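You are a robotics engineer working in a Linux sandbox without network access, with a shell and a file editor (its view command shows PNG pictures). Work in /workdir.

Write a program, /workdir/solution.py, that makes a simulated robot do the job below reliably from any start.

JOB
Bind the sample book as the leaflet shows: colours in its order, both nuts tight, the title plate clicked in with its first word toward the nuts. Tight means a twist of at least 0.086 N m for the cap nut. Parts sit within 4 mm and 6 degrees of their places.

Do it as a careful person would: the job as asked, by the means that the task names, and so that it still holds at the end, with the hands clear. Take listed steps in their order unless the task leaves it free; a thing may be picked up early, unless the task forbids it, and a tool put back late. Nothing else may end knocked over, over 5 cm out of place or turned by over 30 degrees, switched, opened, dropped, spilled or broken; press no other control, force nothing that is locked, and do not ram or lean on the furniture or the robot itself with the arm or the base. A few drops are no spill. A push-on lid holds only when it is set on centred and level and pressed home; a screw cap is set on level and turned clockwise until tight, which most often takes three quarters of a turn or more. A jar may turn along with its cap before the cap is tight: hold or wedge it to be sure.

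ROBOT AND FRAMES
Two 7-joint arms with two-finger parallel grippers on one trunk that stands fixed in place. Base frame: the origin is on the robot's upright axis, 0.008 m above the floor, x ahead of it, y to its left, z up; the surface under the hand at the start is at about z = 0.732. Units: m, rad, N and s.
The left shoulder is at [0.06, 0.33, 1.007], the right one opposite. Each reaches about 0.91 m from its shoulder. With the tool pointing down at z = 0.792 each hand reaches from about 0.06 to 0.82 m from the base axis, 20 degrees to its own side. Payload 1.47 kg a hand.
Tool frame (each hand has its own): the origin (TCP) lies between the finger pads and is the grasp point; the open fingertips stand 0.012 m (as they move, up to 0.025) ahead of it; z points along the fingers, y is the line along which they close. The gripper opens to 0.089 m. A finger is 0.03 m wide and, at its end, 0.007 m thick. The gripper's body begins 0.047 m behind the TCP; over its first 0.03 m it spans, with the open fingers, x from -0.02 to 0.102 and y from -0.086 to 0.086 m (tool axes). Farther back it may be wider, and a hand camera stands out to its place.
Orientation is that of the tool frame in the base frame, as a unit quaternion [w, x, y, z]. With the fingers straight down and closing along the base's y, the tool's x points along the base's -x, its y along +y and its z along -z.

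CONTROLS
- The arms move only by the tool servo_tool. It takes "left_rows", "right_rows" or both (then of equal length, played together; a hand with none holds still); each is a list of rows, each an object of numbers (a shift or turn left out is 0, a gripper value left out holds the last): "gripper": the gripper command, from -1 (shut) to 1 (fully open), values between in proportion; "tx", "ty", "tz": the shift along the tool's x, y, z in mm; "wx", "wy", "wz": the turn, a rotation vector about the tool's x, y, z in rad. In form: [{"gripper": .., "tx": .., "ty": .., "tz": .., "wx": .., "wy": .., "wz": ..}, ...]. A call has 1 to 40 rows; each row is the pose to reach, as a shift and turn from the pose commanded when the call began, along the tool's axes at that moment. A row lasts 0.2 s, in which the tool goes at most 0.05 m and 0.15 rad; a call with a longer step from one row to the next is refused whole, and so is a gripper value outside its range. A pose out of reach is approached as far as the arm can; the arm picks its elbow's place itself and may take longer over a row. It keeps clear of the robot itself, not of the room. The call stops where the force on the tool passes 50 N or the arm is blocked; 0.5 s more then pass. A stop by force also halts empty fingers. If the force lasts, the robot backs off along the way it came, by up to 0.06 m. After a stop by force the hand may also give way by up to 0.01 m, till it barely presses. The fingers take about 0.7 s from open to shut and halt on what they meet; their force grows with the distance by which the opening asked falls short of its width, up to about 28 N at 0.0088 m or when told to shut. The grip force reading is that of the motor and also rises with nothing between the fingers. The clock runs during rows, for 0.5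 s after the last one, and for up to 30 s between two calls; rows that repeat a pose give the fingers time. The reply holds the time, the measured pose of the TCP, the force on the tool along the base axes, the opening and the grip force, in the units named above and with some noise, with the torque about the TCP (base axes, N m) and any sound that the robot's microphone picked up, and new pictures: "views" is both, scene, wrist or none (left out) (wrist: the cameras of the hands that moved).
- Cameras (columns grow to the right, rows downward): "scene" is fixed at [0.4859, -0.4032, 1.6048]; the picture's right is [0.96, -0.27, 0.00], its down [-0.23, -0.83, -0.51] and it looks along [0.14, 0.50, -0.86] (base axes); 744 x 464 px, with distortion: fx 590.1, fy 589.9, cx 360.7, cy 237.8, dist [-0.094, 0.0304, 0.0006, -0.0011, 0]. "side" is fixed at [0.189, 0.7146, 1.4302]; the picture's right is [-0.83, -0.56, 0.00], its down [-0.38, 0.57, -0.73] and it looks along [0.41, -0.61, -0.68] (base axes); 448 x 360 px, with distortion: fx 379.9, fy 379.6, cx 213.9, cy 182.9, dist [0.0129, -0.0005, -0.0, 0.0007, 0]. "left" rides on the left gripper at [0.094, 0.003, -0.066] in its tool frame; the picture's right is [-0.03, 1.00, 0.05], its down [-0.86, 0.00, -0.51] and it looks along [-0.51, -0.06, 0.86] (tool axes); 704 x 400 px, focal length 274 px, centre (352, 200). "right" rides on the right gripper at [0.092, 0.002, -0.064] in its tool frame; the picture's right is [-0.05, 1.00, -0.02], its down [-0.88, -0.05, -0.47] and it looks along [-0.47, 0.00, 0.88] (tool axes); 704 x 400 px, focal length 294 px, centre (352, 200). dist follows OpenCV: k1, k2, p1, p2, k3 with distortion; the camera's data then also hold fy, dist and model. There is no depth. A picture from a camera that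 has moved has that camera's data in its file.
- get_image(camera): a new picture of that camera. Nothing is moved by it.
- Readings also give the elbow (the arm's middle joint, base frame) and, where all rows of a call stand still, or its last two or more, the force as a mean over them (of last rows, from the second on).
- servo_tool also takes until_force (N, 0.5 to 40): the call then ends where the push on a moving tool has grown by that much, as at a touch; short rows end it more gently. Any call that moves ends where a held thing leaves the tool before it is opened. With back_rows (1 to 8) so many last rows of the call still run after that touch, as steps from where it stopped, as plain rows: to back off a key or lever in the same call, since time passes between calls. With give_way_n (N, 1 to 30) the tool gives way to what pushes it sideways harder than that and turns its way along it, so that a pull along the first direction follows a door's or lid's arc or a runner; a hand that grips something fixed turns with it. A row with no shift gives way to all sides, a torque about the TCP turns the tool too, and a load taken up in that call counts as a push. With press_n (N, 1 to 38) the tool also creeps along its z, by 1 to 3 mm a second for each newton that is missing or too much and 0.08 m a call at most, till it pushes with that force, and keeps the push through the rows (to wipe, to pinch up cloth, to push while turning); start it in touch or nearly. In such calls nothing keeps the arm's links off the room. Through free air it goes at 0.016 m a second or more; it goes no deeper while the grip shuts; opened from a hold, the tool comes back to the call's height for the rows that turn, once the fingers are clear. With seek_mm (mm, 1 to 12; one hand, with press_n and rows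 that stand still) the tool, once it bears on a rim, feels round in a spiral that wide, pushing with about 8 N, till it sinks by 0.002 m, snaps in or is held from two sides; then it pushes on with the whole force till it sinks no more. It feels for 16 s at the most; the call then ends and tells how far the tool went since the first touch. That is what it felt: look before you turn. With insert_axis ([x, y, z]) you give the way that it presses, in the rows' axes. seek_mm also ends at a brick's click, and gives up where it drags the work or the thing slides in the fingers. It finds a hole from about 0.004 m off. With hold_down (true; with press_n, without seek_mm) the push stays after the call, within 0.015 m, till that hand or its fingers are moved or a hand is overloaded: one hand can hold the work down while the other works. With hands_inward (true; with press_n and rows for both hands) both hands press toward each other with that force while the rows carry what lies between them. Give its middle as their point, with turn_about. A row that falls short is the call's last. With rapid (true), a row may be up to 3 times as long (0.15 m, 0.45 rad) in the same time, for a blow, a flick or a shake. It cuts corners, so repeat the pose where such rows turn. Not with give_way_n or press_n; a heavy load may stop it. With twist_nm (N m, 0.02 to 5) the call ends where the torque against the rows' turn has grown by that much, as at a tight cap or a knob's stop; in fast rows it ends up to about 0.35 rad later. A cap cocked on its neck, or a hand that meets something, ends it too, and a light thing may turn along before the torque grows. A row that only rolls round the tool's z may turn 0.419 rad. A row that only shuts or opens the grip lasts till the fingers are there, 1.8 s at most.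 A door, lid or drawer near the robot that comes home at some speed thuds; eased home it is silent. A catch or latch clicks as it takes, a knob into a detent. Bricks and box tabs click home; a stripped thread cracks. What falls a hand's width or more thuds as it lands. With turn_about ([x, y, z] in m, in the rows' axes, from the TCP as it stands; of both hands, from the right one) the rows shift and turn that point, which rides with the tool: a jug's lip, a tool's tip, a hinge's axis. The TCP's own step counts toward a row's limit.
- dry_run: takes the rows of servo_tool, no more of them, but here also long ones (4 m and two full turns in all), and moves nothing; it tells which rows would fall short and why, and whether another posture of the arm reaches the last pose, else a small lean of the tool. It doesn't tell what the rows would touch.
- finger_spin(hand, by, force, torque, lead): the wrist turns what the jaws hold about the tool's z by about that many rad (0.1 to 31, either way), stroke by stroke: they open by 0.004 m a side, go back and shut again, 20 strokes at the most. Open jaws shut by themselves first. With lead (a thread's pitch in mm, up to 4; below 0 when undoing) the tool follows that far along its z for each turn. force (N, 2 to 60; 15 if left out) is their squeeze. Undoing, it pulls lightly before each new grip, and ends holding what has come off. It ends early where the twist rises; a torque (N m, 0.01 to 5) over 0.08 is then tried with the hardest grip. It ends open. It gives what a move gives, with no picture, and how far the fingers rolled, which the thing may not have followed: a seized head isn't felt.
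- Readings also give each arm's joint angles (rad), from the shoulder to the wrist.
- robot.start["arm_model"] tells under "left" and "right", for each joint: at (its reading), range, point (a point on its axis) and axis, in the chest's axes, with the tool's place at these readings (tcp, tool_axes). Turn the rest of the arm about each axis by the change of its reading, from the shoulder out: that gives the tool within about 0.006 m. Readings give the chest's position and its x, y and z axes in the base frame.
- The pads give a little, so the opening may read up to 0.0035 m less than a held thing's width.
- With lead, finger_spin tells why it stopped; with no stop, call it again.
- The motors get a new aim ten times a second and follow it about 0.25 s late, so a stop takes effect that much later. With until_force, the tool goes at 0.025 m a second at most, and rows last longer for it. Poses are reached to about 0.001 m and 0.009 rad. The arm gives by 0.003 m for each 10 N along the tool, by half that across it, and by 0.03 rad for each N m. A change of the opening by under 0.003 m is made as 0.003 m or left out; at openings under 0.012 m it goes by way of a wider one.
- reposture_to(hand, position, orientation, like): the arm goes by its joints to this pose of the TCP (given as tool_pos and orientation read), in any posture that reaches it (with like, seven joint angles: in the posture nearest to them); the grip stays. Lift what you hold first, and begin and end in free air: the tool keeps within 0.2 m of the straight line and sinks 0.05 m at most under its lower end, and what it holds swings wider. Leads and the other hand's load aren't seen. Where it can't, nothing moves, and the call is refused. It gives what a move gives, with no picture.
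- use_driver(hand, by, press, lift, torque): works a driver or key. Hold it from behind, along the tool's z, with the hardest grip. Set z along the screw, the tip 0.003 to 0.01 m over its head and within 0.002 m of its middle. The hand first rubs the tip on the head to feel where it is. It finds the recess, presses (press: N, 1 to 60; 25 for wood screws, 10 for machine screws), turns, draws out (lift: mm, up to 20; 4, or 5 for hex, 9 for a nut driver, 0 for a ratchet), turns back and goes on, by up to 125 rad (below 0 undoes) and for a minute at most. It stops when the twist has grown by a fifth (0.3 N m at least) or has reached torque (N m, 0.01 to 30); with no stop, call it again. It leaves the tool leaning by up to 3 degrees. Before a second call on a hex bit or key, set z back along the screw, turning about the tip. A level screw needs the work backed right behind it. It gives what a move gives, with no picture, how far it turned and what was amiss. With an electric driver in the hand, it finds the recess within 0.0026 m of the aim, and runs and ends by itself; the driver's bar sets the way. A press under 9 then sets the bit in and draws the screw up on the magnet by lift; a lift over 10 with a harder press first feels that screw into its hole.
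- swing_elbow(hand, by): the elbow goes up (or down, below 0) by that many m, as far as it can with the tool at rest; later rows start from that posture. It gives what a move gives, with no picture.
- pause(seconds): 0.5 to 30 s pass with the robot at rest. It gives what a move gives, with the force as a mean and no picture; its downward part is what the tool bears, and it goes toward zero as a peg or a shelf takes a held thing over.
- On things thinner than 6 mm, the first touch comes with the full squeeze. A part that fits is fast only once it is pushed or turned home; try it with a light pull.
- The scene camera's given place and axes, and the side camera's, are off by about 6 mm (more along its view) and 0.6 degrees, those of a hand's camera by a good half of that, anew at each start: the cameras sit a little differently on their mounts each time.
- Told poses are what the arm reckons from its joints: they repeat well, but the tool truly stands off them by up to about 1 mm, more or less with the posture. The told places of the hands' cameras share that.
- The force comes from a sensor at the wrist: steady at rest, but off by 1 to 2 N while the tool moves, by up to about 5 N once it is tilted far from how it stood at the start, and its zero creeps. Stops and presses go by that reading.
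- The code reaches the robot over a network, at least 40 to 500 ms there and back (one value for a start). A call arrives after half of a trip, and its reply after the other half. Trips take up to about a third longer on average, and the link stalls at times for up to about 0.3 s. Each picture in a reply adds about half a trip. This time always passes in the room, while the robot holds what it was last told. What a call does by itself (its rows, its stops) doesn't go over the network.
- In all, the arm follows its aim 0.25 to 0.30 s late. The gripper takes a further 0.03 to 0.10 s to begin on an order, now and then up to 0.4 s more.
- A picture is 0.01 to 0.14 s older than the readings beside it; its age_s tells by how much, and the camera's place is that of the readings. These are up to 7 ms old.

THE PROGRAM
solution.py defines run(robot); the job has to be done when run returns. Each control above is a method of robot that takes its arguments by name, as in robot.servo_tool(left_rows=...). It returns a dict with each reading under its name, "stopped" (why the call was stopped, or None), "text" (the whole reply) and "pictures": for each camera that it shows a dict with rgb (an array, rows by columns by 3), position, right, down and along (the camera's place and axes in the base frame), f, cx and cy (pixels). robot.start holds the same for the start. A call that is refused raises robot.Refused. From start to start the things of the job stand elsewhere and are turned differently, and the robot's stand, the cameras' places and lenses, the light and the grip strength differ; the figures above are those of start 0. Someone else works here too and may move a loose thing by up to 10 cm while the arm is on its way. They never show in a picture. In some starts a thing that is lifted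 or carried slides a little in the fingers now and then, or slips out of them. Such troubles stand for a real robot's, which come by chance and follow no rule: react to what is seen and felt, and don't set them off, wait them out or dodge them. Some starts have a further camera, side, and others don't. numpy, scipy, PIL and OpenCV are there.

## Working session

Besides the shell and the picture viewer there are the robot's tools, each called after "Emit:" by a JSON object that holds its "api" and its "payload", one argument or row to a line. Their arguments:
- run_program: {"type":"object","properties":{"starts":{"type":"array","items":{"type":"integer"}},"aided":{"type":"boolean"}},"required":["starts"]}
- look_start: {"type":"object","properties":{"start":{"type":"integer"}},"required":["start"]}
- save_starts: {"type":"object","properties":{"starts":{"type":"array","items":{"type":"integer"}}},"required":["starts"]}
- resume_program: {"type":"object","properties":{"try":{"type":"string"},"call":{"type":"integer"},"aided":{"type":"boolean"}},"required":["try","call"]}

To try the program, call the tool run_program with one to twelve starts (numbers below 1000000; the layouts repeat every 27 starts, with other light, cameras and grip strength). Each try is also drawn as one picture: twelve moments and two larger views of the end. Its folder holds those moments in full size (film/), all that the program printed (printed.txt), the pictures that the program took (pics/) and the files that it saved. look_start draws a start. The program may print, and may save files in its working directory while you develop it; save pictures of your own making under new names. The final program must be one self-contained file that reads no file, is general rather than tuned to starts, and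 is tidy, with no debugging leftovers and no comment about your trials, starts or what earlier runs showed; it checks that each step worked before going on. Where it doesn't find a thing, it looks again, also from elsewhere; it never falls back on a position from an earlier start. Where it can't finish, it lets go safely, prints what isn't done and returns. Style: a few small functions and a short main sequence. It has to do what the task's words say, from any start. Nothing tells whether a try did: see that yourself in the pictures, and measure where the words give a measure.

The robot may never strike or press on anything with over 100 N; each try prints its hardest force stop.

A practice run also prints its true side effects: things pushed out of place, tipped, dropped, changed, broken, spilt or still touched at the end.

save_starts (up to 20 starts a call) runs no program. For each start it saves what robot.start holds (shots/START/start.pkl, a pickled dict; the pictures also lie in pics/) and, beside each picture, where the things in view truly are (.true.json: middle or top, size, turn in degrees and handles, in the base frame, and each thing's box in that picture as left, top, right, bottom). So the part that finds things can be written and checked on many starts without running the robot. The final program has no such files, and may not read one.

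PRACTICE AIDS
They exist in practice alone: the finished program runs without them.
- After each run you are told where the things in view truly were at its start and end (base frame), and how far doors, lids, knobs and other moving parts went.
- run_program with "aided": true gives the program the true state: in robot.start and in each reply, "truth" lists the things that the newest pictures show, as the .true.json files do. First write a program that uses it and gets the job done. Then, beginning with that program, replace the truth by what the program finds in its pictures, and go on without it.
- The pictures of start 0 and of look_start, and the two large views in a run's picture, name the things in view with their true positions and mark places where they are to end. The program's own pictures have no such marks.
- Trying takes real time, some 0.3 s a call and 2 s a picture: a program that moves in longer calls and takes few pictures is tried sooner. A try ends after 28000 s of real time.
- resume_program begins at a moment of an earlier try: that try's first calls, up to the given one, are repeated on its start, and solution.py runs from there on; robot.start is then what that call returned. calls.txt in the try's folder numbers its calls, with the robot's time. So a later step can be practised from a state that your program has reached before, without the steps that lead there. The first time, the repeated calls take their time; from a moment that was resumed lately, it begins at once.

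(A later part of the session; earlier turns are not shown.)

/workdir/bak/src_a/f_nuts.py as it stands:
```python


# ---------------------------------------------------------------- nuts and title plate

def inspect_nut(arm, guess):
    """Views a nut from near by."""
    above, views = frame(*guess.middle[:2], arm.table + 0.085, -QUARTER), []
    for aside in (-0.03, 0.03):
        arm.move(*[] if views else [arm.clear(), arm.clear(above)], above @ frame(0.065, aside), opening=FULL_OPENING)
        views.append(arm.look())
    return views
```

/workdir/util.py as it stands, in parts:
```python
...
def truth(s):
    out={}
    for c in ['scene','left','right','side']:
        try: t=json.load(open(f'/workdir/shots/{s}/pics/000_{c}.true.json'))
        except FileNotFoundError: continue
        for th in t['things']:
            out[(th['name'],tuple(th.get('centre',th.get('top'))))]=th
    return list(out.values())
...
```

```bash
cd /workdir && cat src/d_arm.py
```

```text
# ---------------------------------------------------------------- arms

class Arm:
    """One arm with its gripper and camera."""

    def __init__(self, robot, side):
        self.robot, self.side, self.reply = robot, side, robot.start
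        self.sign = 1 if side == "left" else -1
        self.shoulder = np.array([0.06, 0.33 * self.sign])
        self.camera_error = np.eye(4)
        self.table = NOMINAL_TABLE  # its height as this arm reckons it
        self.held = None  # the part in the fingers, placed in the hand's frame
        self.source = None  # the pose in which the hand took it
        self.loose = []  # the parts last seen on this arm's side
        self.pull = None  # where and by how much its board has to be pushed back
        self.aim = self.pose

    @property
    def pose(self):
        tool = frame(*self.reply[self.side + "_tool_pos"])
        tool[:3, :3] = Rotation.from_quat(np.roll(self.reply[self.side + "_orientation"], -1)).as_matrix()
        return tool @ TURNED_OVER

    @property
    def opening(self):
        return self.reply[self.side + "_width"]

    @property
    def gripping(self):
        return self.reply[self.side + "_finger_force"] > 2.0 and self.opening > 0.004

    def look(self):
        return View(self.robot.get_image(camera=self.side)["pictures"][self.side], self)

    def clear(self, pose=None):
        """The pose, by default the present one, raised to where the hand is clear of everything."""
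        pose = self.aim if pose is None else pose
        return raised(pose, max(self.table + TRAVEL - pose[2, 3], 0))

    def wrist(self, pose):
        """About how far the wrist is turned from its middle at this pose."""
        x, y = self.shoulder - pose[:2, 3]
        return wrapped(coordinates(pose)[3] - np.arctan2(y, x))

    def way(self, start, goal, step):
        """Poses from start to goal that turn the way round which the wrist allows."""
        a, b = coordinates(start), coordinates(goal)
        turn = self.wrist(goal) - self.wrist(start)
        b[3] = a[3] + turn + wrapped(b[3] - a[3] - turn)
        count = int(max(norm((b - a)[:3]) / step, np.abs(b - a)[3:].sum() / 0.145)) + 1
        return [frame(*c) for c in np.linspace(a, b, count + 1)[1:]]

    def servo(self, poses, opening=None, **options):
        """Plays the poses as rows; tells whether they ran without a stop."""
        for first in range(0, len(poses), 40):
            chunk, rows = poses[first:first + 40], []
            for pose in chunk:
                step = TURNED_OVER @ inv(self.aim) @ pose @ TURNED_OVER
                values = np.r_[step[:3, 3] / MM, Rotation.from_matrix(step[:3, :3]).as_rotvec()]
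                rows.append(dict(zip(("tx", "ty", "tz", "wx", "wy", "wz"), values.tolist())))
            if opening is not None:
                rows[0]["gripper"] = float(np.clip(2 * opening / FULL_OPENING - 1, -1, 1))
            self.reply = self.robot.servo_tool(**{self.side + "_rows": rows}, **options)
            if self.reply["stopped"]:
                self.aim = self.pose
                return False
            self.aim = chunk[-1]
        return True

    def move(self, *goals, opening=None):
        """Goes through free air by way of the goals."""
        poses = [self.aim]
        for goal in goals:
            poses += self.way(poses[-1], goal, 0.04)
        ran = self.servo(poses[1:] + poses[-1:] * 2, opening)
        miss = coordinates(inv(goals[-1]) @ self.pose)
        if norm(miss[:3]) > 0.0018 or norm(miss[3:]) > 0.015:
            self.aim = self.pose
        if not ran or norm(miss[:3]) > 0.012 or norm(miss[3:]) > 0.06:
            raise Trouble(f"the {self.side} arm fell short ({self.reply['stopped'] or 'out of reach'})")

    def feel(self, goal, force, step=0.002):
        """Goes toward the goal till it touches; tells how far short of it the hand stays."""
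        self.servo(self.way(self.aim, goal, step), until_force=force)
        return norm(self.pose[:3, 3] - goal[:3, 3])

    def settle(self, goal):
        """Comes down to the goal again and again, each time aiming off by what the joints' friction cost."""
        aim = goal
        for _ in range(4):
            self.move(frame(0.003, 0.003, 0.008) @ aim @ frame(yaw=0.02), raised(aim, 0.003), aim)
            miss = coordinates(inv(self.pose) @ goal)
            print('   settle', np.round(miss * 1000, 1), file=DBG)
            if norm(miss[:2]) < 0.35 * MM and abs(miss[3]) < 0.004:
                return
            aim = aim @ frame(*0.8 * miss[:4])

    def set_fingers(self, opening):
        self.servo([self.aim] * 2, opening)

    def reposture(self, pose, like):
        turn = np.roll(Rotation.from_matrix((pose @ TURNED_OVER)[:3, :3]).as_quat(), 1)
        self.reply = self.robot.reposture_to(hand=self.side, position=pose[:3, 3].tolist(),
                                             orientation=turn.tolist(), like=like)
        self.aim = pose
```

```bash
cd /workdir && cat src/e_job.py
```

```text
# ---------------------------------------------------------------- finding things

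@dataclass
class Bench:
    """The two arms, and what is known of the things in front of them."""
    left: Arm
    right: Arm
    unit: float = MM
    book: Part = None
    printed: np.ndarray = None  # the leaves' colours as the leaflet shows them
    cloths: np.ndarray = None  # the real leaves' colours in that order


def lookouts(arm):
    """The poses from which an arm's camera covers its side of the table, the likeliest first."""
    ys, z = ((0.4, 0.29, 0.18, 0.07, -0.04), 0.96) if arm.side == "left" else ((-0.27, -0.18, -0.09, 0.0), 0.92)
    return [[frame(x, y, z + higher, arm.sign * QUARTER) for y in ys]
            for x, higher in ((0.6, 0.0), (0.5, 0.0), (0.56, 0.04))]


def rest(arm):
    pose = frame(0.55, 0.3 * arm.sign, 0.92, arm.sign * QUARTER)
    if not np.allclose(arm.aim, pose):
        arm.move(arm.clear(), pose)


def sightings(bench, view, kind, height):
    """The loose parts in a view that are of this kind or look much like it."""
    if kind in ("leaf", "front cover"):
        parts = flat_parts(view, [Part(name, frame(z=height), bench.unit) for name in ("leaf", "front cover")])
    elif kind in ("spacer", "brass strip"):
        parts = [replace(part, kind="brass strip", pose=raised(part.pose, -MM)) if brassy(part.colour) else part
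                 for part in flat_parts(view, [Part("spacer", frame(z=height), bench.unit)])]
    else:
        parts = (likely_nuts if kind == "nut" else title_plates)(view, height, bench.unit)
    return [part for part in parts if bench.book.gap(part.middle) > 0]


def survey(bench, arm, kind, poses):
    """Looks from the poses and notes each loose part once."""
    parts = []
    for pose in poses:
        arm.move(arm.clear(), pose, opening=FULL_OPENING)
        parts += sightings(bench, arm.look(), kind, arm.table + 0.01)
    arm.loose = []
    for part in sorted(parts, key=lambda part: (part.kind != "brass strip", -part.quality)):
        if all(norm((part.middle - other.middle)[:2]) > 0.015 for other in arm.loose):
            arm.loose.append(part)
    print('survey', arm.side, [(p.kind[:2], round(p.quality, 2)) for p in arm.loose], file=DBG)


def take_stock(bench, arm, kinds):
    for poses in lookouts(arm):
        survey(bench, arm, kinds[0], poses)
        if sorted(part.kind for part in arm.loose) == sorted(kinds):
            return
    raise Trouble(f"not all parts on the {arm.side} are to be seen")


def read_leaflet(arm):
    """The leaves' colours in the order of the leaflet's steps."""
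    for x, y in ((0.65, 0.08), (0.6, -0.02), (0.6, 0.2)):
        arm.reposture(frame(x, y, 1.06, pitch=-0.73), LOOKING_AHEAD)
        arm.set_fingers(0.0)
        view = arm.look()
        leaflet = find_leaflet(view, arm.table)
        print('leaflet', round(leaflet.quality, 2), file=DBG)
        if leaflet.quality > 0.65:
            arm.reposture(lookouts(arm)[0][0], ELBOW_UP)
            return leaflet_colours(view, leaflet)
    raise Trouble("the leaflet is not to be seen")


def match_colours(printed, parts):
    """The real leaves' colours, put in the order of the printed ones."""
    cloths = np.array([part.colour for part in parts if part.kind == "leaf"])
    balanced = cloths / cloths.mean(0) * printed.mean(0)
    return cloths[linear_sum_assignment(((tint(printed)[:, None] - tint(balanced)) ** 2).sum(2))[1]]


def back_covers(arm, book):
    """Searches round the place where the book was, and yields what looks like it."""
    for x, y in ((0, 0), (0.06, 0.06), (0, -0.06)):
        arm.move(arm.clear(), frame(*book.middle[:2] + (x, y + 0.03 * arm.sign), arm.table + 0.21, arm.sign * QUARTER))
        yield from flat_parts(arm.look(), [book], 0.5)


def find_back_cover(arm):
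    kinds = [Part(kind, frame(z=arm.table), MM) for kind in ("back cover", "front cover", "leaf")]
    for poses in lookouts(arm):
        for pose in poses[2:] + [poses[-1] @ frame(pitch=0.25)] + poses[:2]:
            arm.move(pose, opening=FULL_OPENING)
            for part in flat_parts(arm.look(), kinds):
                if part.kind == "back cover":
                    return part
    raise Trouble("the back cover is not to be seen")


def calibrate(arm, cover):
    """Touches the back cover and views it from three sides: that gives its size and the camera's true place."""
    x, y = arm.shoulder - cover.middle[:2]
    above, views = frame(*cover.middle[:2], arm.table, np.arctan2(y, x)), []
    for turn, aside, height in ((-1.4, 0, 0.1), (0, -0.08, 0.115), (0, 0, 0.19), (0, 0.08, 0.115), (1.4, 0, 0.1)):
        arm.move(above @ frame(0, aside, height, turn * arm.sign), opening=FULL_OPENING)
        views.append(arm.look())
    seen = flat_parts(views[2], [cover])
    if not seen:
        raise Trouble("the back cover is not where it was")
    cover = min(seen, key=lambda part: norm(part.middle - cover.middle))
    touch = raised(handy(arm, cover.pose @ frame(0.065)), arm.table - cover.pose[2, 3] + fingertip(0.0))
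    arm.move(raised(touch, 0.085), opening=0.0)
    arm.move(raised(touch, 0.025))
    if arm.feel(raised(touch, -0.02), 2.0, step=0.0012) < 0.002:
        raise Trouble("no back cover is to be felt")
    arm.table = arm.pose[2, 3] - fingertip(0.0) - cover.height * cover.unit
    arm.move(arm.clear())
    middle = views[2].point(views[2].pixels(cover.middle), arm.table)
    cover.unit *= (views[2].pose[2, 3] - arm.table) / (views[2].pose[2, 3] - cover.pose[2, 3])
    cover.pose = frame(*(middle - cover.middle)) @ cover.pose
    for reach in (10, 5, 2):
        cover = fit(views, cover, (5 * MM, 5 * MM, 0, 0.05, 0, 0), reach, calibrating=True)
    print('calib', arm.side, round(arm.table, 4), np.round(coordinates(arm.camera_error) * 1000, 1), round(cover.unit * 1000, 4), round(cover.quality, 2), np.round(cover.middle, 4), file=DBG)
    if cover.quality < SURE:
        raise Trouble(f"the {arm.side} camera's views of the back cover disagree")
    return cover


def inspect_flat(bench, arm, guess):
    """What lies where a flat part is thought to be."""
    arm.move(arm.clear(), arm.clear(grip_on(arm, guess)), opening=opening_for(guess) + 0.03 * (guess.kind == "title plate"))
    parts = sightings(bench, arm.look(), guess.kind, guess.pose[2, 3])
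    return [part for part in parts if norm((part.middle - guess.middle)[:2]) < 0.03]


def close_up(arm, nut, aside):
    pose = frame(*nut.middle[:2], arm.table + 0.085, -QUARTER) @ frame(0.06, aside, pitch=0.15)
    arm.move(arm.clear(), arm.clear(pose), pose, opening=FULL_OPENING)
    return arm.look()


def inspect_nut(bench, arm, guess):
    """What stands or lies where a nut is thought to be."""
    views = [close_up(arm, guess, aside) for aside in (-0.03, 0.03)]
    middles = [(*guess.middle[:2], arm.table + height) for height in (0.007, 0.015)]
    for attitudes, enough in ((ON_ITS_HEAD, 0.8), (STANDING, 0.9), (ON_ITS_SIDE, 0.6)):
        nut = nut_at(views, middles, bench.unit, attitudes)
        nut = best([nut, fit(views, nut, (MM, MM, MM, 0, 0, 0), reach=1.5)])
        print('  nut', len(attitudes), np.round(nut.middle - [0, 0, arm.table], 4), np.round(nut.pose[:3, 2], 2), round(nut.quality, 2), file=DBG)
        if nut.quality > enough:
            return [nut]
    return []


def find(bench, arm, kind, number=None):
    """Looks closely at a loose part: where it was last seen, and else all over the table."""
    def wanted(part):
        right_colour = part.kind != "leaf" or norm(tint(bench.cloths) - tint(part.colour), axis=1).argmin() == number
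        return part.kind == kind and right_colour and norm(part.middle[:2] - arm.shoulder) < UPRIGHT_REACH + 0.02

    for poses in [None] + lookouts(arm):
        if poses:
            survey(bench, arm, kind, poses)
        for guess in filter(wanted, arm.loose):
            arm.loose = [part for part in arm.loose if part is not guess]
            for part in filter(wanted, (inspect_nut if kind == "nut" else inspect_flat)(bench, arm, guess)):
                print('found', kind, number, np.round(part.middle, 4), round(np.degrees(coordinates(part.pose)[3]), 1), round(part.quality, 2), file=DBG)
                return part
    raise Trouble(f"no {kind} is to be seen")


# ---------------------------------------------------------------- handling

def grip_width(part):
    return 2 * part.unit * (POSTS[1] + POST_RADIUS if part.kind == "back cover" else SLABS[part.kind][2])


def opening_for(part):
    return grip_width(part) + 0.0075


def grip_on(arm, part):
    """The place of the fingertips on a part's underside, turned as suits the wrist."""
    if part.kind in ("leaf", "front cover"):
        return part.pose @ frame(42 * part.unit)
    return handy(arm, part.pose)


def handy(arm, pose):
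    """The pose or its half turn, whichever suits the wrist better."""
    return min(pose, pose @ frame(yaw=np.pi), key=lambda pose: abs(arm.wrist(pose) + arm.sign * 0.9))


def grasp(arm, part, tips):
    """Takes the part with the fingertips at this place, or as near as what it lies on lets them, and lifts it."""
    width, opening = grip_width(part), opening_for(part)
    goal, growth = tips @ frame(z=fingertip(width)), fingertip(width) - fingertip(opening)
    arm.move(arm.clear(goal), raised(goal, 0.03), raised(goal, 0.015), opening=opening)
    if not arm.servo(arm.way(arm.aim, goal, 0.003), until_force=2.5):
        if arm.pose[2, 3] - fingertip(opening) > max(part.middle[2], tips[2, 3]) + 0.0015:
            raise Trouble(f"the fingers met something beside the {part.kind}")
        arm.move(raised(arm.pose, growth))
    for _ in range(3):
        if not arm.gripping:
            arm.set_fingers(width - 0.009)
    print('  grasp', np.round(coordinates(inv(arm.pose) @ part.pose) * 1000, 1), round(arm.opening - width, 4), arm.reply[arm.side + '_finger_force'], arm.reply[arm.side + '_force'], file=DBG)
    x, _, z, yaw, _, _ = coordinates(inv(arm.pose) @ part.pose)
    arm.held, arm.source = replace(part, pose=frame(x, 0, z, QUARTER * round(yaw / QUARTER))), arm.aim
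    if not arm.gripping or arm.opening > width + 0.0025:
        raise Trouble(f"the fingers did not close on the {part.kind}")
    arm.move(raised(arm.aim, 0.01), arm.clear())


def release(arm):
    """Opens the fingers a little and draws the hand up."""
    arm.set_fingers(opening_for(arm.held) + 0.0015)
    arm.held = None
    arm.move(raised(arm.aim, 0.01), arm.clear())


def set_down(arm, pose):
    """Lowers the hand to this pose, or till what it holds bears, and lets go."""
    if norm((arm.aim - pose)[:3, 3]) > 0.005:
        arm.move(arm.clear(), arm.clear(pose), raised(pose, 0.025))
        arm.feel(raised(pose, -MM), 2.5, 0.004)
    release(arm)


def clutter(view, pose, xs, ys):
    """The share of a level patch that is hidden or shows edges."""
    points = grid(pose, np.arange(*xs, MM), np.arange(*ys, MM))
    return np.mean((np.abs(edge_field(view, points)) > 0.5) | ~view.shows(points))


def bring_back_cover(arm, cover):
    """Sets the back cover down on bare table where both hands work well, its posts to the right."""
    arm.move(frame(0.44, 0.0, 0.98, QUARTER), opening=FULL_OPENING)
    view = arm.look()
    places = [frame(x, y, arm.table, QUARTER) for x in (0.39, 0.37, 0.42, 0.45) for y in (-0.02, -0.05, 0.01)]
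    place = min(places, key=lambda pose: round(clutter(view, pose, (-0.025, 0.13), (-0.045, 0.045)), 2))
    arm.move(arm.clear(handy(arm, cover.pose @ frame(0.05))))
    cover = fit([arm.look()], cover, ON_THE_TABLE)
    if cover.quality < SURE:
        raise Trouble("the back cover is not where it was")
    grasp(arm, cover, raised(grip_on(arm, cover), 0.012))
    goal = place @ inv(arm.held.pose)
    arm.move(arm.clear(goal), raised(goal, 0.025))
    arm.feel(goal, 2.5, 0.004)
    if not arm.gripping:
        raise Trouble("the back cover has slipped out of the fingers")
    release(arm)
    return replace(cover, pose=place)


def drag(arm, place, shift):
    """Slides a board along x by pressing the shut fingers on it; tells how far it went."""
    touch = raised(place, fingertip(0.0))
    arm.move(arm.clear(), arm.clear(touch), opening=0.0)
    arm.move(raised(touch, 0.028))
    if not 0.003 < arm.feel(touch, 3.0) < 0.014:
        raise Trouble("the fingers did not come down on bare board")
    start = arm.pose
    arm.servo([start] * 4 + arm.way(start, frame(shift) @ start, 0.006), press_n=12.0)
    print('drag', shift, np.round(coordinates(inv(start) @ arm.pose) * 1000, 1), arm.reply[arm.side + '_force'], arm.reply['stopped'], file=DBG)
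    arm.aim = arm.pose
    went = arm.pose[0, 3] - start[0, 3]
    arm.servo(arm.way(arm.aim, frame(-0.003 * np.sign(shift), 0, 0.005) @ arm.aim, 0.002) + [raised(arm.aim, 0.04)] * 2)
    print('drag', np.round(coordinates(inv(arm.aim) @ arm.pose) * 1000, 1), arm.reply[arm.side + '_force'], arm.reply['stopped'], file=DBG)
    arm.aim = arm.pose
    arm.move(arm.clear())
    return went


def pull_board(arm):
    """Draws an arm's board nearer if parts on it lie out of reach."""
    middles = np.array([part.middle[:2] for part in arm.loose])
    x, y = (middles - arm.shoulder).T
    excess = np.max(x - np.sqrt(UPRIGHT_REACH ** 2 - y ** 2))
    if excess < 0.005:
        return
    spots = grid(frame(*middles.mean(0), arm.table), np.arange(-0.04, 0.01, MM), np.arange(-0.02, 0.02, MM)).reshape(-1, 3)
    footprint = grid(np.eye(4), np.linspace(-0.01, 0.01, 5), np.linspace(-0.015, 0.015, 7)).reshape(-1, 3)
    room = np.min([part.gap(spots[:, None] + footprint) for part in arm.loose], (0, 2))
    place = frame(*spots[room.argmax()], arm.sign * QUARTER)
    print('room', room.max(), file=DBG)
    went = drag(arm, place, -excess - 0.01)
    arm.pull = frame(went) @ place, -went
    arm.loose = [replace(part, pose=frame(went) @ part.pose) for part in arm.loose]


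def return_board(bench, arm):
    if arm.pull:
        drag(arm, *arm.pull)


def sight_book(book, views):
    """The book as it lies in these views, or None if it is not about where it was."""
    book = replace(book, pose=raised(book.pose, views[0].arm.table - book.pose[2, 3]))
    book = refit(views, book, ON_THE_TABLE, SURE, [frame(x * MM, y * MM) for x in (-5, 0, 5) for y in (-5, 0, 5)])
    print('  book', len(views), np.round(coordinates(book.pose)[:4] * 1000, 1), round(book.quality, 2), file=DBG)
    return book if book.quality > 0.55 else None


def views_from_both_sides(arm, pose):
    views = []
    for aside in (-0.075, 0.075):
        arm.move(arm.clear(), arm.clear(pose @ frame(0, aside * arm.sign)))
        views.append(arm.look())
    return views


def locate_book(arm, book):
    """Views the book's posts from both sides, after a search if it has moved; gives the book and the views."""
    for place in chain([book], back_covers(arm, book)):
        views = views_from_both_sides(arm, place.pose @ frame(0.04 * arm.sign, yaw=0 if arm.side == "left" else np.pi))
        found = sight_book(place, views)
        if found:
            return found, views
    raise Trouble("the book is not to be seen")


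def view_book(bench, arm):
    bench.book, views = locate_book(arm, bench.book)
    return views


def check_hold(arm, view):
    """Sees just how the part sits in the fingers; tells how far it has shifted."""
    part = arm.held
    if not arm.gripping:
        raise Trouble(f"the {part.kind} has slipped out of the fingers")
    pivot = inv(part.pose) @ frame(z=part.pose[2, 3])
    slips = [pivot @ frame(x * MM, pitch=pitch) @ inv(pivot) for x in range(-8, 9, 4) for pitch in (-0.12, 0, 0.12)]
    arm.held = refit([view.from_hand()], part, IN_THE_FINGERS, 0.65, slips)
    print('  held', np.round(coordinates(arm.held.pose) * 1000, 1), round(arm.held.quality, 2), file=DBG)
    if arm.held.quality < 0.5 or arm.held.pose[2, 2] < np.cos(0.15):
        raise Trouble(f"the {part.kind} has turned in the fingers")
    return norm((arm.held.pose - part.pose)[:3, 3])


def line_up(arm, pose):
    """Brings the part in the fingers to this pose, and again if it is then seen to have shifted."""
    for _ in range(3):
        arm.settle(pose @ inv(arm.held.pose))
        if check_hold(arm, arm.look()) < 0.8 * MM:
            return


def slip_on(arm, depth):
    """Lowers a hole over a post's tip, circling a little if it catches."""
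    goal = raised(arm.aim, -depth)
    if arm.servo(arm.way(arm.aim, goal, 0.0015), until_force=1.5):
        return True
    print('  caught', round((arm.pose - goal)[2, 3] * 1000, 1), file=DBG)
    circles = [frame(0.0013 * np.cos(k * np.pi / 4), 0.0013 * np.sin(k * np.pi / 4), -k * MM / 8) @ arm.aim for k in range(25)]
    return arm.servo(circles + arm.way(raised(arm.aim, -0.003), goal, MM), until_force=7.0)


def thread(bench, arm, kind, number=None):
    """Fetches a part and lowers it over both posts onto the book."""
    part = find(bench, arm, kind, number)
    tips = grip_on(arm, part)
    if arm is bench.right:
        part.pose = tips @ frame(yaw=np.pi)
    grasp(arm, part, raised(tips, -0.0035))
    check_hold(arm, view_book(bench, arm)[-1])
    book = bench.book
    line_up(arm, raised(book.pose, POST_TOP * book.unit + 0.003))
    if not slip_on(arm, 0.011) or check_hold(arm, arm.look()) > 0.003:
        raise Trouble(f"the {kind} did not go over the posts")
    drop = (arm.pose @ arm.held.pose - book.pose)[2, 3] - book.height * book.unit - 0.0035
    short = arm.feel(raised(arm.aim, -max(drop, 0)), 4.0, 0.004)
    print('  thread', kind, round(short, 4), arm.reply[arm.side + '_force'], arm.reply['time_s'], file=DBG)
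    if short > 0.004:
        raise Trouble(f"the {kind} sticks on the posts")
    release(arm)
    book = replace(book, layers=(*book.layers, kind))
    bench.book = sight_book(book, [arm.look()]) or locate_book(arm, book)[0]
```

```bash
cd /workdir && cat src/f_nuts.py src/g_main.py devtail.py
```

```text
# ---------------------------------------------------------------- nuts

def nut_grip(arm, nut):
    """The middle of a nut, turned so that the fingers have room and can tip it toward standing."""
    view = close_up(arm, nut, 0.0)

    def cost(pose):
        crowding = max(clutter(view, pose, (-0.017, 0.017), ys) for ys in ((-0.021, -0.011), (0.011, 0.021)))
        return 3 * crowding + pose[:3, 0] @ nut.pose[:3, 2] + 0.01 * abs(arm.wrist(pose) - 1)

    poses = [frame(*nut.middle, yaw) for yaw in np.radians(np.arange(0, 360, 10))]
    print('  grip costs', np.round([cost(p) for p in poses[::3]], 2), file=DBG)
    return min((pose for pose in poses if abs(arm.wrist(pose)) < 2.6), key=cost)


def tip_over(arm, nut):
    """Takes a nut, and sets it down on bare table turned nearly a quarter about the fingers' closing line."""
    grip = nut_grip(arm, nut)
    arm.move(arm.clear(), frame(0.42, -0.25, 0.92, -QUARTER))
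    view = arm.look()
    spots = [frame(x, y, arm.table, -2.1) for x in (0.4, 0.45, 0.36) for y in (-0.16, -0.12, -0.2)]
    spot = min(spots, key=lambda pose: round(clutter(view, pose, (-0.03, 0.07), (-0.04, 0.04)), 2))
    tips = frame(-0.006, 0, -0.003)
    grasp(arm, nut, grip @ frame(pitch=-0.2) @ tips)
    set_down(arm, spot @ frame(z=0.008, pitch=1.08) @ tips @ frame(z=fingertip(grip_width(nut))))
    rest(arm)


def fetch_nut(bench, arm):
    """Takes a nut, open end down; one that lies otherwise is stood up first."""
    for _ in range(6):
        nut = find(bench, arm, "nut")
        if nut.pose[2, 2] > 0.7:
            nut.pose = raised(nut_grip(arm, nut), -nut.unit * NUT_TOP / 2)
            return grasp(arm, nut, raised(nut.pose, 0.003))
        tip_over(arm, nut)
        survey(bench, arm, "nut", [frame(0.42, -0.22, 0.92, -QUARTER)])
    raise Trouble("a nut will not stand")


def hold_book(bench):
    """Bears down on the book's free end with the left hand, which leans away from the posts."""
    arm, book = bench.left, bench.book
    spot = book.pose @ frame(106 * book.unit, 0, book.height * book.unit + 0.003, QUARTER, 0, 0.95) @ frame(z=fingertip(0.0))
    arm.move(arm.clear(), arm.clear(spot), opening=0.0)
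    arm.move(raised(spot, 0.02))
    if arm.feel(raised(spot, -0.01), 2.0) < 0.002:
        raise Trouble("the left hand did not come down on the book")
    arm.move(raised(arm.aim, -0.0025))
    rep(arm, 'hold')


def on_post(book, y, z):
    """A place on a post, turned so that the wrist has most of its clockwise travel before it."""
    return frame(*apply(book.pose, np.multiply((0, y, z), book.unit)), -1.0)


def spin(arm, angle):
    """Turns the nut between the fingers on, by this angle at most; tells whether it is tight."""
    arm.reply = arm.robot.finger_spin(hand=arm.side, by=angle, lead=float(np.copysign(THREAD_PITCH, angle)), torque=TIGHT)
    arm.aim = arm.pose
    rep(arm, 'spin %s' % arm.reply['fingers rolled'])
    return "torque asked" in (arm.reply["stopped"] or "")


def screw_on(bench, arm):
    """Fetches a nut, starts it on the next post and runs it down."""
    fetch_nut(bench, arm)
    view_book(bench, arm)
    hold_book(bench)
    check_hold(arm, view_book(bench, arm)[-1])
    book = bench.book
    tip = on_post(book, POSTS[book.nuts], POST_TOP)
    line_up(arm, raised(tip, 0.003))
    slip_on(arm, 0.005)
    arm.feel(raised(arm.aim, -0.005), 2.0)
    rep(arm, 'on')
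    arm.servo([arm.aim @ frame(yaw=-0.2 * k) for k in range(1, 19)], press_n=3.0)
    arm.aim = arm.pose
    print('  sunk', (tip - arm.pose @ arm.held.pose)[:3, 3], file=DBG)
    if not (arm.gripping and 0.002 < (tip - arm.pose @ arm.held.pose)[2, 3] < 0.0075):
        raise Trouble("the nut did not start on its post")
    if spin(arm, 15.0):
        spin(arm, -arm.reply["fingers rolled"] - 8)
        raise Trouble("the nut jammed on its thread")
    arm.held, book.nuts = None, book.nuts + 1
    any(spin(arm, 25.0) for _ in range(3))


def tighten(bench, arm):
    """Goes over the nuts in turn till neither yields any more: each eases as the other is drawn up."""
    view_book(bench, arm)
    hold_book(bench)
    firm = 0
    for y in POSTS * 3:
        view_book(bench, arm)
        grip = raised(on_post(bench.book, y, bench.book.height + 3.5), fingertip(0.015))
        arm.move(arm.clear(grip), opening=0.024)
        arm.settle(raised(grip, 0.012))
        if arm.feel(raised(arm.aim, -0.012), 3.0, 0.003) > 0.004:
            raise Trouble("the fingers did not get round the nut")
        firm = firm + 1 if spin(arm, 25.0) and arm.reply["fingers rolled"] < 0.3 else 0
        if firm == 2:
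            return
    raise Trouble("the nuts do not stay tight")


# ---------------------------------------------------------------- title plate

def view_title(bench, arm):
    return views_from_both_sides(arm, bench.book.pose @ frame(0.045, yaw=np.pi))


def title_seat(bench, arm):
    """The title plate's place: the floor of its frame on the front cover, which the tight nuts cant a little."""
    book, views = bench.book, view_title(bench, arm)
    level = book.pose @ frame(*np.multiply((FRAME_MIDDLE, 0, book.height - SLABS["brass strip"][3]), book.unit))
    poses = [level @ frame(z=0.06 * cant, pitch=-cant) for cant in (0, 0.025, 0.05, 0.075)]
    seat = best(fit(views, Part("title frame", pose, book.unit), (MM, MM, MM, 0.02, 0.02, 0.005), 2) for pose in poses)
    print('  seat', np.round(coordinates(inv(level) @ seat.pose) * 1000, 1), round(seat.quality, 2), file=DBG)
    if seat.quality < 0.7:
        raise Trouble("the title's frame is not to be seen")
    return seat.pose


def title_on_book(bench, arm):
    """The title plate if it lies on the book, else None."""
    book, views = bench.book, view_title(bench, arm)
    plates = [fit(views, plate, (2 * MM, 2 * MM, 2 * MM, 0.03, 0.08, 0.05)) for view in views
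              for plate in title_plates(view, arm.table + book.height * book.unit, book.unit) if book.gap(plate.middle) < 0]
    return best(plates) if plates else None


def title_standing_proud(bench, arm, seat):
    """How far the title plate stands over the floor of its frame."""
    plate = title_on_book(bench, arm)
    if not plate:
        raise Trouble("the title plate is not on the book")
    x, y, z, yaw, _, _ = coordinates(inv(seat) @ plate.pose)
    print('  laid', np.round(coordinates(inv(seat) @ plate.pose) * 1000, 1), round(plate.quality, 2), file=DBG)
    if np.hypot(x, y) > 0.002 or abs(yaw) > 0.06:
        raise Trouble("the title plate lies askew")
    return z


def click_in_title(bench, arm):
    """Lays the title plate in its frame, first word toward the nuts, and presses it till it snaps in."""
    view_book(bench, arm)
    plate = title_on_book(bench, arm) or find(bench, arm, "title plate")
    grasp(arm, plate, raised(grip_on(arm, plate), -0.0025))
    check_hold(arm, view_book(bench, arm)[-1])
    seat = title_seat(bench, arm)
    line_up(arm, seat @ frame(z=0.008))
    arm.feel(arm.aim @ frame(z=-0.008), 2.0, MM)
    release(arm)
    title_standing_proud(bench, arm, seat)
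    press = handy(arm, seat) @ frame(z=plate.height * plate.unit + fingertip(0.0))
    arm.move(arm.clear(press), opening=0.0)
    arm.move(press @ frame(z=0.008))
    for force in (22.0, 32.0, 40.0):
        arm.feel(press @ frame(z=-0.025), force, MM)
        rep(arm, 'press %s' % arm.reply.get('heard'))
        snapped = "snap" in arm.reply.get("heard", "")
        if snapped:
            break
    arm.move(press @ frame(z=0.02), arm.clear())
    if not snapped and title_standing_proud(bench, arm, seat) > MM:
        raise Trouble("the title plate did not snap in")


# ---------------------------------------------------------------- the job

def study_leaflet(bench, arm):
    bench.right.reposture(frame(0.58, -0.3, 0.97, -QUARTER), ELBOW_UP)
    bench.printed = read_leaflet(arm)


def lay_out_back_cover(bench, arm):
    bench.book = bring_back_cover(arm, calibrate(arm, find_back_cover(arm)))
    bench.unit, bench.right.table = bench.book.unit, arm.table


def gather_leaves(bench, arm):
    take_stock(bench, arm, ["leaf"] * LEAF_COUNT + ["front cover"])
    bench.cloths = match_colours(bench.printed, arm.loose)
    pull_board(arm)


def gather_spacers(bench, arm):
    bench.book = calibrate(arm, bench.book)
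    take_stock(bench, arm, ["spacer"] * LEAF_COUNT + ["brass strip"])
    pull_board(arm)


def withdraw(arm):
    """Puts back whatever the hand still holds, and takes it clear."""
    for _ in range(3):
        try:
            if arm.held and arm.gripping:
                set_down(arm, arm.source)
            arm.held = None
            return rest(arm)
        except (Trouble, arm.robot.Refused) as trouble:
            print(f"withdrawing: {trouble}")


def attempt(bench, name, step, arm, *details):
    """Tries a step a few times; tells whether it worked."""
    for _ in range(4):
        print('==', name, arm.reply['time_s'], len(arm.robot.log), file=DBG)
        try:
            step(bench, arm, *details)
            return True
        except (Trouble, arm.robot.Refused) as trouble:
            print(f"{name}: {trouble}")
            print(f"!! {name}: {trouble}", len(arm.robot.log), file=DBG)
        finally:
            withdraw(bench.right)
            withdraw(bench.left)
    return False


def plan(left, right):
    steps = [("reading the leaflet", study_leaflet, left), ("back cover", lay_out_back_cover, left),
             ("finding the leaves", gather_leaves, left), ("finding the spacers", gather_spacers, right)]
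    for number in range(LEAF_COUNT):
        steps += [(f"leaf {number + 1}", thread, left, "leaf", number), (f"spacer {number + 1}", thread, right, "spacer")]
    return steps + [("front cover", thread, left, "front cover"), ("brass strip", thread, right, "brass strip"),
                    ("pushing back the leaves' board", return_board, left), ("pushing back the spacers' board", return_board, right),
                    ("first nut", screw_on, right), ("second nut", screw_on, right), ("tightening the nuts", tighten, right),
                    ("title plate", click_in_title, right)]


def run(robot):
    bench = Bench(Arm(robot, "left"), Arm(robot, "right"))
    steps = plan(bench.left, bench.right)
    while steps and attempt(bench, *steps[0]):
        steps.pop(0)
    undone = [name for name, step, *details in steps if not (step is return_board and attempt(bench, name, step, *details))]
    print("Not done: " + ", ".join(undone) if undone else "The book is bound.")

import pickle, traceback, io
DBG=io.StringIO(); np.set_printoptions(suppress=True,linewidth=200)
def rep(a,t=''): print(t,np.round(coordinates(a.pose)*1000,1).tolist(),a.reply[a.side+'_force'],a.reply[a.side+'_wrist_torque'][2],a.opening,a.reply[a.side+'_finger_force'],(a.reply['stopped'] or '')[:170],file=DBG)
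class Rec:
    def __init__(s,r): s._r=r; s.start=r.start; s.Refused=r.Refused; s.log=[('start',{},s.slim(r.start))]
    def slim(s,o): return {k:({c:{a:b for a,b in p.items() if a!='rgb'} for c,p in v.items()} if k=='pictures' else v) for k,v in o.items()}
    def __getattr__(s,n):
        def f(**k):
            try: o=getattr(s._r,n)(**k)
            except s._r.Refused as e: s.log.append((n,k,{'refused':str(e)})); raise
            s.log.append((n,k,s.slim(o))); return o
        return f
_run=run
def run(robot):
    r=Rec(robot)
    try: _run(r)
    except Exception as e: print(repr(e)[:200],[(f.name,f.lineno) for f in traceback.extract_tb(e.__traceback__)][1:])
    finally: open('dbg.txt','w').write(DBG.getvalue()); pickle.dump(r.log,open('log.pkl','wb'))
```

```bash
cd /workdir && cat off.py ed.py d.sh state.py calls.py; ls; ls runs | tail -12; ls shots; nproc
```

```text
# offline helpers
import glob, pickle, types, numpy as np, cv2, sys, time
from PIL import Image
import util
from util import save, grid as tile, truth
def module(*extra):
    src=''.join(open(f).read() for f in sorted(glob.glob('/workdir/src/*.py'))+list(extra))
    open('/tmp/sol.py','w').write(src); sys.path.insert(0,'/tmp'); import sol; return sol
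def folder(run,start): return glob.glob(f'/workdir/runs/{run:03d}_start{start}')[0] if run is not None else sorted(glob.glob(f'/workdir/runs/*_start{start}'))[-1]
def log(d):
    L=pickle.load(open(d+'/log.pkl','rb'))
    files=sorted([f for f in glob.glob(d+'/pics/*.png') if int(f.split('/')[-1].split('_')[0])>0],key=lambda f:int(f.split('/')[-1].split('_')[0])); k=0
    files=files[len(files)-sum(len(o.get('pictures',{})) for n,a,o in L[1:]):]
    for n,a,o in L[1:]:
        for c,p in o.get('pictures',{}).items():
            assert c in files[k]; p['file']=files[k]; k+=1
    return L
def views(S,d,which=None):
    L=log(d); r=types.SimpleNamespace(start=L[0][2]); arms={s:S.Arm(r,s) for s in ('left','right')}; out=[]
    for n,a,o in L[1:]:
        if 'left_tool_pos' in o:
            for A in arms.values(): A.reply=o
        for c,p in o.get('pictures',{}).items():
            out.append(S.View(dict(p,rgb=np.array(Image.open(p['file']).convert('RGB'))),arms[c]) if which is None or len(out) in which else None)
    return out
def img(v): return (v.rgb*255).astype(np.uint8)
SURV=[(8,0),(8,1)]+[(9,s) for s in (2,8,10,12,14,17,24,25)]
def facts(s):
    b=[t for t in truth(s%27) if t['name']=='back cover'][0]; return b['foot_top_z'][0],b['size'][0]/0.127
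def over(S,v,parts,k=1.0,im=None,text=True):
    im=cv2.resize(img(v),None,fx=k,fy=k,interpolation=cv2.INTER_CUBIC) if im is None else im
    for p in parts:
        P=S.visible_edges(v,p)[0]
        if not len(P): continue
        u=(S.projected(v,p,P)[0]+0.5)*k-0.5
        for q in np.round(u).astype(int): cv2.circle(im,tuple(q.tolist()),1 if k>1.5 else 0,(0,255,255) if p.quality>0.5 else (255,0,255),-1)
        if text: cv2.putText(im,'%s %.2f'%(p.kind[:2],p.quality),tuple((u.mean(0)-[25,0]).astype(int).tolist()),0,0.45,(255,0,0),1)
    return im
def zoom(S,v,parts,size=390,pad=10,text=''):
    U=[S.projected(v,p,P)[0] for p in parts for P in [S.visible_edges(v,p)[0]] if len(P)]
    if not U: return np.zeros((size,size,3),np.uint8)
    u=np.vstack(U); lo=u.min(0)-pad; hi=u.max(0)+pad; s=size/(hi-lo).max(); lo=(lo+hi)/2-size/s/2
    im=cv2.warpAffine(img(v),np.array([[s,0,-lo[0]*s],[0,s,-lo[1]*s]]),(size,size),flags=cv2.INTER_CUBIC)
    for k,u in enumerate(U):
        for q in np.round((u-lo)*s).astype(int): cv2.circle(im,tuple(q.tolist()),1,[(0,255,255),(255,0,255)][k%2],-1)
    cv2.putText(im,text+' '+' '.join('%.2f'%p.quality for p in parts),(3,14),0,0.5,(255,0,0),1)
    return im
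class End(BaseException): pass
def replay(d,src=None,hook=None):
    """runs the run's own program (or src) on its log; returns module, list of (caller, call no, views, guess, result)"""
    import importlib.util, io
    L=log(d); spec=importlib.util.spec_from_file_location('rp',src or d+'/solution.py'); S=importlib.util.module_from_spec(spec); sys.modules['rp']=S; spec.loader.exec_module(S)
    class R:
        start=L[0][2]; i=0; log=property(lambda s:[0]*(s.i+1))
        class Refused(Exception): pass
        def __getattr__(s,n):
            def f(**k):
                s.i+=1
                if s.i>=len(L) or L[s.i][0]!=n: print('replay ends at',s.i,'of',len(L)); raise End
                o=L[s.i][2]
                if 'refused' in o: raise s.Refused(o['refused'])
                return dict(o,pictures={c:dict(p,rgb=np.array(Image.open(p['file']).convert('RGB'))) for c,p in o.get('pictures',{}).items()})
            return f
    r=R(); F=[]; fit=S.fit; look=S.Arm.look; S.V={}
    def fit2(views,part,*a,**k):
        o=fit(views,part,*a,**k); f=sys._getframe(1); names=[]
        while f and len(names)<5: names.append(f.f_code.co_name); f=f.f_back
        F.append((' '.join(names),r.i,views,S.replace(part),S.replace(o))); return o
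    def look2(a): v=look(a); S.V[r.i]=v; return v
    S.fit=fit2; S.Arm.look=look2; S.DBG=io.StringIO()
    if hook: hook(S)
    try: getattr(S,'_run',S.run)(r)
    except End: pass
    except S.Trouble as e: print('trouble',e)
    S.fit=fit
    return S,F
def sub(f,a,b):
    f='/workdir/src/'+f; s=open(f).read(); assert s.count(a)==1,(f,s.count(a),a[:60]); open(f,'w').write(s.replace(a,b))
def func(f,name,new):
    """replaces a top-level function"""
    import re
    f='/workdir/src/'+f; s=open(f).read(); m=re.search(r'^def '+name+r'\(.*?(?=^\S|\Z)',s,re.S|re.M); assert m,name
    tail=m.group(0)[len(m.group(0).rstrip()):]
    open(f,'w').write(s[:m.start()]+(new.strip()+tail if new.strip() else '')+s[m.end():])
#!/bin/bash
# d.sh [dir] [pattern]
d=${1:-$(ls -d runs/* | tail -1)}; [ -d "$d" ] || d=$(ls -d runs/*_start$1 | tail -1)
grep -E "${2:-.}" $d/dbg.txt | grep -v settle | sed 's/stopped in row.*/STOP/; s/the twist at the wrist rose to the torque asked for/TIGHT/; s/np.float32//g' | tr -s ' ' | cut -c1-${3:-200}
# python state.py runs/dir call > restore.py : code that rebuilds the bench as it was when that call had returned
import sys,io,contextlib
from off import *
d,call=sys.argv[1],int(sys.argv[2]); G={}
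def hook(S):
    init=S.Bench.__init__
    def i2(b,*a,**k):
        init(b,*a,**k); G['b']=b; r=b.left.robot; T=type(r); ga=T.__getattr__
        def g(s,n):
            if s.i>=call: raise End
            return ga(s,n)
        T.__getattr__=g
    S.Bench.__init__=i2
with contextlib.redirect_stdout(io.StringIO()): S,F=replay(d,hook=hook)
np.set_printoptions(precision=6,suppress=True,linewidth=10**6); b=G['b']
R=lambda x:repr(x).replace('\n','').replace('array(','np.array(').replace(', dtype=float32','')
print('\ndef restore(robot):\n    left, right = Arm(robot, "left"), Arm(robot, "right")\n    bench = Bench(left, right)')
for a in (b.left,b.right):
    for k,v in vars(a).items():
        if k not in ('robot','reply','side'): print(f'    {a.side}.{k} = {R(v)}')
for k,v in vars(b).items():
    if k not in ('left','right'): print(f'    bench.{k} = {R(v)}')
print('    return bench, left, right')
import sys,pickle,glob,numpy as np
d=sorted(glob.glob(f'/workdir/runs/*_start{sys.argv[1]}'))[-1] if sys.argv[1].isdigit() else sys.argv[1]
L=pickle.load(open(d+'/log.pkl','rb')); a=int(sys.argv[2]); b=int(sys.argv[3]) if len(sys.argv)>3 else None
for i,(n,k,o) in list(enumerate(L))[a:b]:
    h=k.get('hand') or k.get('camera') or ('left' if 'left_rows' in k else 'right')
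    if 'refused' in o: print(i,n,o); continue
    if h+'_tool_pos' not in o: print(i,n,h); continue
    tail=o['text'].split('chest axes')[1].split('\n',1)[1:] if 'chest axes' in o['text'] else ''
    print(i,n[:5],h[0],o['time_s'],len(k.get(h+'_rows',[])),{a:b for a,b in k.items() if 'rows' not in a and a not in('hand','like','orientation','position')} or '',o[h+'_tool_pos'],o[h+'_force'],o[h+'_width'],o[h+'_finger_force'],(o['stopped'] or '')[:60],' '.join(tail).replace('\n',' ')[:int(sys.argv[4]) if len(sys.argv)>4 else 0])
ba.py
bak
bias.py
boards.py
c0.npy
calls.py
d.sh
dev0.py
devtail.py
dims.py
ed.py
nutdim.py
nuttest.py
off.py
over.py
pics
reach.py
restore.py
runs
shots
solution.py
src
start0
state.py
t1.py
t2.py
t3.py
titletest.py
util.py
v
vis.py
027_start1
028_start1
028_start3
029_start1
029_start12
029_start13
030_start1
031_start1
032_start0
032_start10
032_start24
032_start25
0
1
10
11
12
13
14
15
16
17
18
19
2
20
21
22
23
24
25
26
27
28
29
3
30
31
32
33
34
35
36
37
38
39
4
5
6
7
8
9
2
```

View /workdir/start0/pics/000_scene.png

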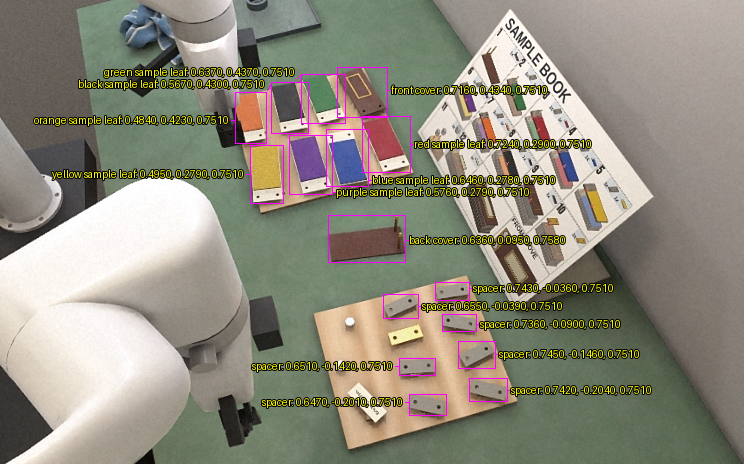

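```bash
cd /workdir && cat util.py | head -40; python -c "
from util import truth
import json
for t in truth(10): print(json.dumps(t)[:330])
" | grep -v -E 'spacer|leaf' ; cat nuttest.py; cat titletest.py
```

```text
import pickle, json, numpy as np, cv2
from PIL import Image
def load(s): return pickle.load(open(f'/workdir/shots/{s}/start.pkl','rb'))
def truth(s):
    out={}
    for c in ['scene','left','right','side']:
        try: t=json.load(open(f'/workdir/shots/{s}/pics/000_{c}.true.json'))
        except FileNotFoundError: continue
        for th in t['things']:
            out[(th['name'],tuple(th.get('centre',th.get('top'))))]=th
    return list(out.values())
def save(name,img,s=1,interp=cv2.INTER_CUBIC):
    if s!=1: img=cv2.resize(img,None,fx=s,fy=s,interpolation=interp)
    Image.fromarray(np.clip(img,0,255).astype(np.uint8)).save('/workdir/v/'+name+'.png')
def grid(imgs,n):
    h=max(i.shape[0] for i in imgs); w=max(i.shape[1] for i in imgs)
    rows=(len(imgs)+n-1)//n
    out=np.zeros((rows*h,n*w,3),np.uint8)
    for k,i in enumerate(imgs):
        if i.ndim==2: i=np.dstack([i]*3)
        out[k//n*h:k//n*h+i.shape[0],k%n*w:k%n*w+i.shape[1]]=i
    return out
from scipy.spatial.transform import Rotation as Rot
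def camR(p):
    R=np.array([p['right'],p['down'],p['along']]).T; u,_,v=np.linalg.svd(R); return u@v
def proj(p,P,c=np.zeros(8)):
    R=camR(p); q=(P-p['position']-R@c[:3])@(R@Rot.from_rotvec(c[3:6]).as_matrix())
    uv=q[...,:2]/q[...,2:]
    if len(c)>6: uv=uv*(1+c[6]+c[7]*(uv**2).sum(-1,keepdims=True))
    return uv*p['f']+[p['cx']-0.5,p['cy']-0.5]
def rect(p,centre,yaw,L,W,res,c=np.zeros(8)):
    a=np.arange(-L/2,L/2+1e-9,res); b=np.arange(W/2,-W/2-1e-9,-res); A,B=np.meshgrid(a,b)
    P=np.stack([centre[0]+A*np.cos(yaw)-B*np.sin(yaw),centre[1]+A*np.sin(yaw)+B*np.cos(yaw),np.full_like(A,centre[2])],-1)
    uv=proj(p,P,c).astype('f')
    return cv2.remap(p['rgb'],uv[...,0],uv[...,1],cv2.INTER_CUBIC),P
def quatR(q): return Rot.from_quat([q[1],q[2],q[3],q[0]]).as_matrix()
def plane(p,o,ex,ey,xr,yr,res,c,tick=5,gain=1):
    a=np.arange(xr[0],xr[1],res); b=np.arange(yr[1],yr[0],-res); A,B=np.meshgrid(a,b)
    P=np.array(o)+(A[...,None]*np.array(ex)+B[...,None]*np.array(ey))/1000
    uv=proj(p,P,c).astype('f'); im=cv2.remap(np.clip(p['rgb']*float(gain),0,255).astype(np.uint8),uv[...,0],uv[...,1],cv2.INTER_CUBIC)
{"name": "back cover", "centre": [0.636, -0.015, 0.773], "size": [0.131, 0.056, 0.054], "yaw": 141.0, "tilt": 0, "foot_top_z": [0.746, 0.8], "box": [225, 178, 254, 211]}
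{"name": "front cover", "centre": [0.599, 0.354, 0.765], "size": [0.131, 0.056, 0.006], "yaw": 67.0, "tilt": 0, "foot_top_z": [0.762, 0.768], "box": [174, 246, 220, 275]}
from off import *
np.set_printoptions(suppress=True,linewidth=200,precision=2)
S=module(); MM=0.001; ims=[]
for r,s in SURV:
    z,u=facts(s); u*=MM; C=[]; t=time.time()
    for v in views(S,folder(r,s),[6,7,8,9])[6:10]:
        for m in S.rings(v,z+0.012,7.5*u,10):
            C.append((S.nut_at([v],m[:3,3],u,12),v))
    C.sort(key=lambda c:-c[0].quality); K=[]
    for p,v in C:
        if all(np.linalg.norm(p.middle-q.middle)>0.016 for q,_ in K): K.append((p,v))
    print(s,len(C),round(time.time()-t,1),[(np.round(p.middle[:2],3).tolist(),round(p.pose[2,2]),round(float(p.quality),2)) for p,v in K[:3]])
    ims+=[zoom(S,v,[p],size=100,pad=12,text=str(round(p.pose[2,2]))) for p,v in K[:6]]
save('a',tile(ims,12))
from off import *
np.set_printoptions(suppress=True,linewidth=200,precision=2)
S=module(); MM=0.001; ims=[]
def lettering():
    c=cv2.putText(np.zeros((80,560),np.uint8),"BOOK CLOTHS",(10,60),cv2.FONT_HERSHEY_SIMPLEX,2,255,8)
    x,y,w,h=cv2.boundingRect(c)
    return cv2.GaussianBlur(cv2.resize(np.float32(c[y:y+h,x:x+w]),(192,18),interpolation=cv2.INTER_AREA),(0,0),2)
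T=lettering()
def read(v,p):
    im=S.patch(v,p,np.arange(-4,4.1,0.25),np.arange(-26,26.1,0.25),3.5).mean(2).T
    im=np.ascontiguousarray(im)
    sc=[cv2.matchTemplate(-im,np.ascontiguousarray(t),cv2.TM_CCOEFF_NORMED).max() for t in (T,T[::-1,::-1])]
    pr=im[6:27].min(0); g=(pr[104-18:104-12].mean()-pr[104+13:104+19].mean())/(im.max()-im.min())
    im=np.dstack([(im-im.min())/(im.max()-im.min())*255]*3).astype(np.uint8); im=np.vstack([im,np.zeros((14,209,3),np.uint8)])
    cv2.putText(im,'%.2f %.2f g %.2f q %.2f'%(*sc,g,p.quality),(2,44),0,0.4,(255,255,0),1); ims.append(im)
for r,s in SURV:
    z,u=facts(s); u*=MM
    for v in views(S,folder(r,s),[6,7,8,9])[6:10]:
        for p in S.flat_parts(v,['title plate'],z+0.01,u): read(v,p); print(s,round((p.pose[2,3]-z)*1000,1),end='; ')
for v in views(S,folder(13,24))[-6:]:
    for p in S.flat_parts(v,['title plate'],0.76,1.03*MM): read(v,p)
ims.append(np.dstack([np.pad(T,8)]*3).astype(np.uint8))
save('a',tile(ims,6))
```

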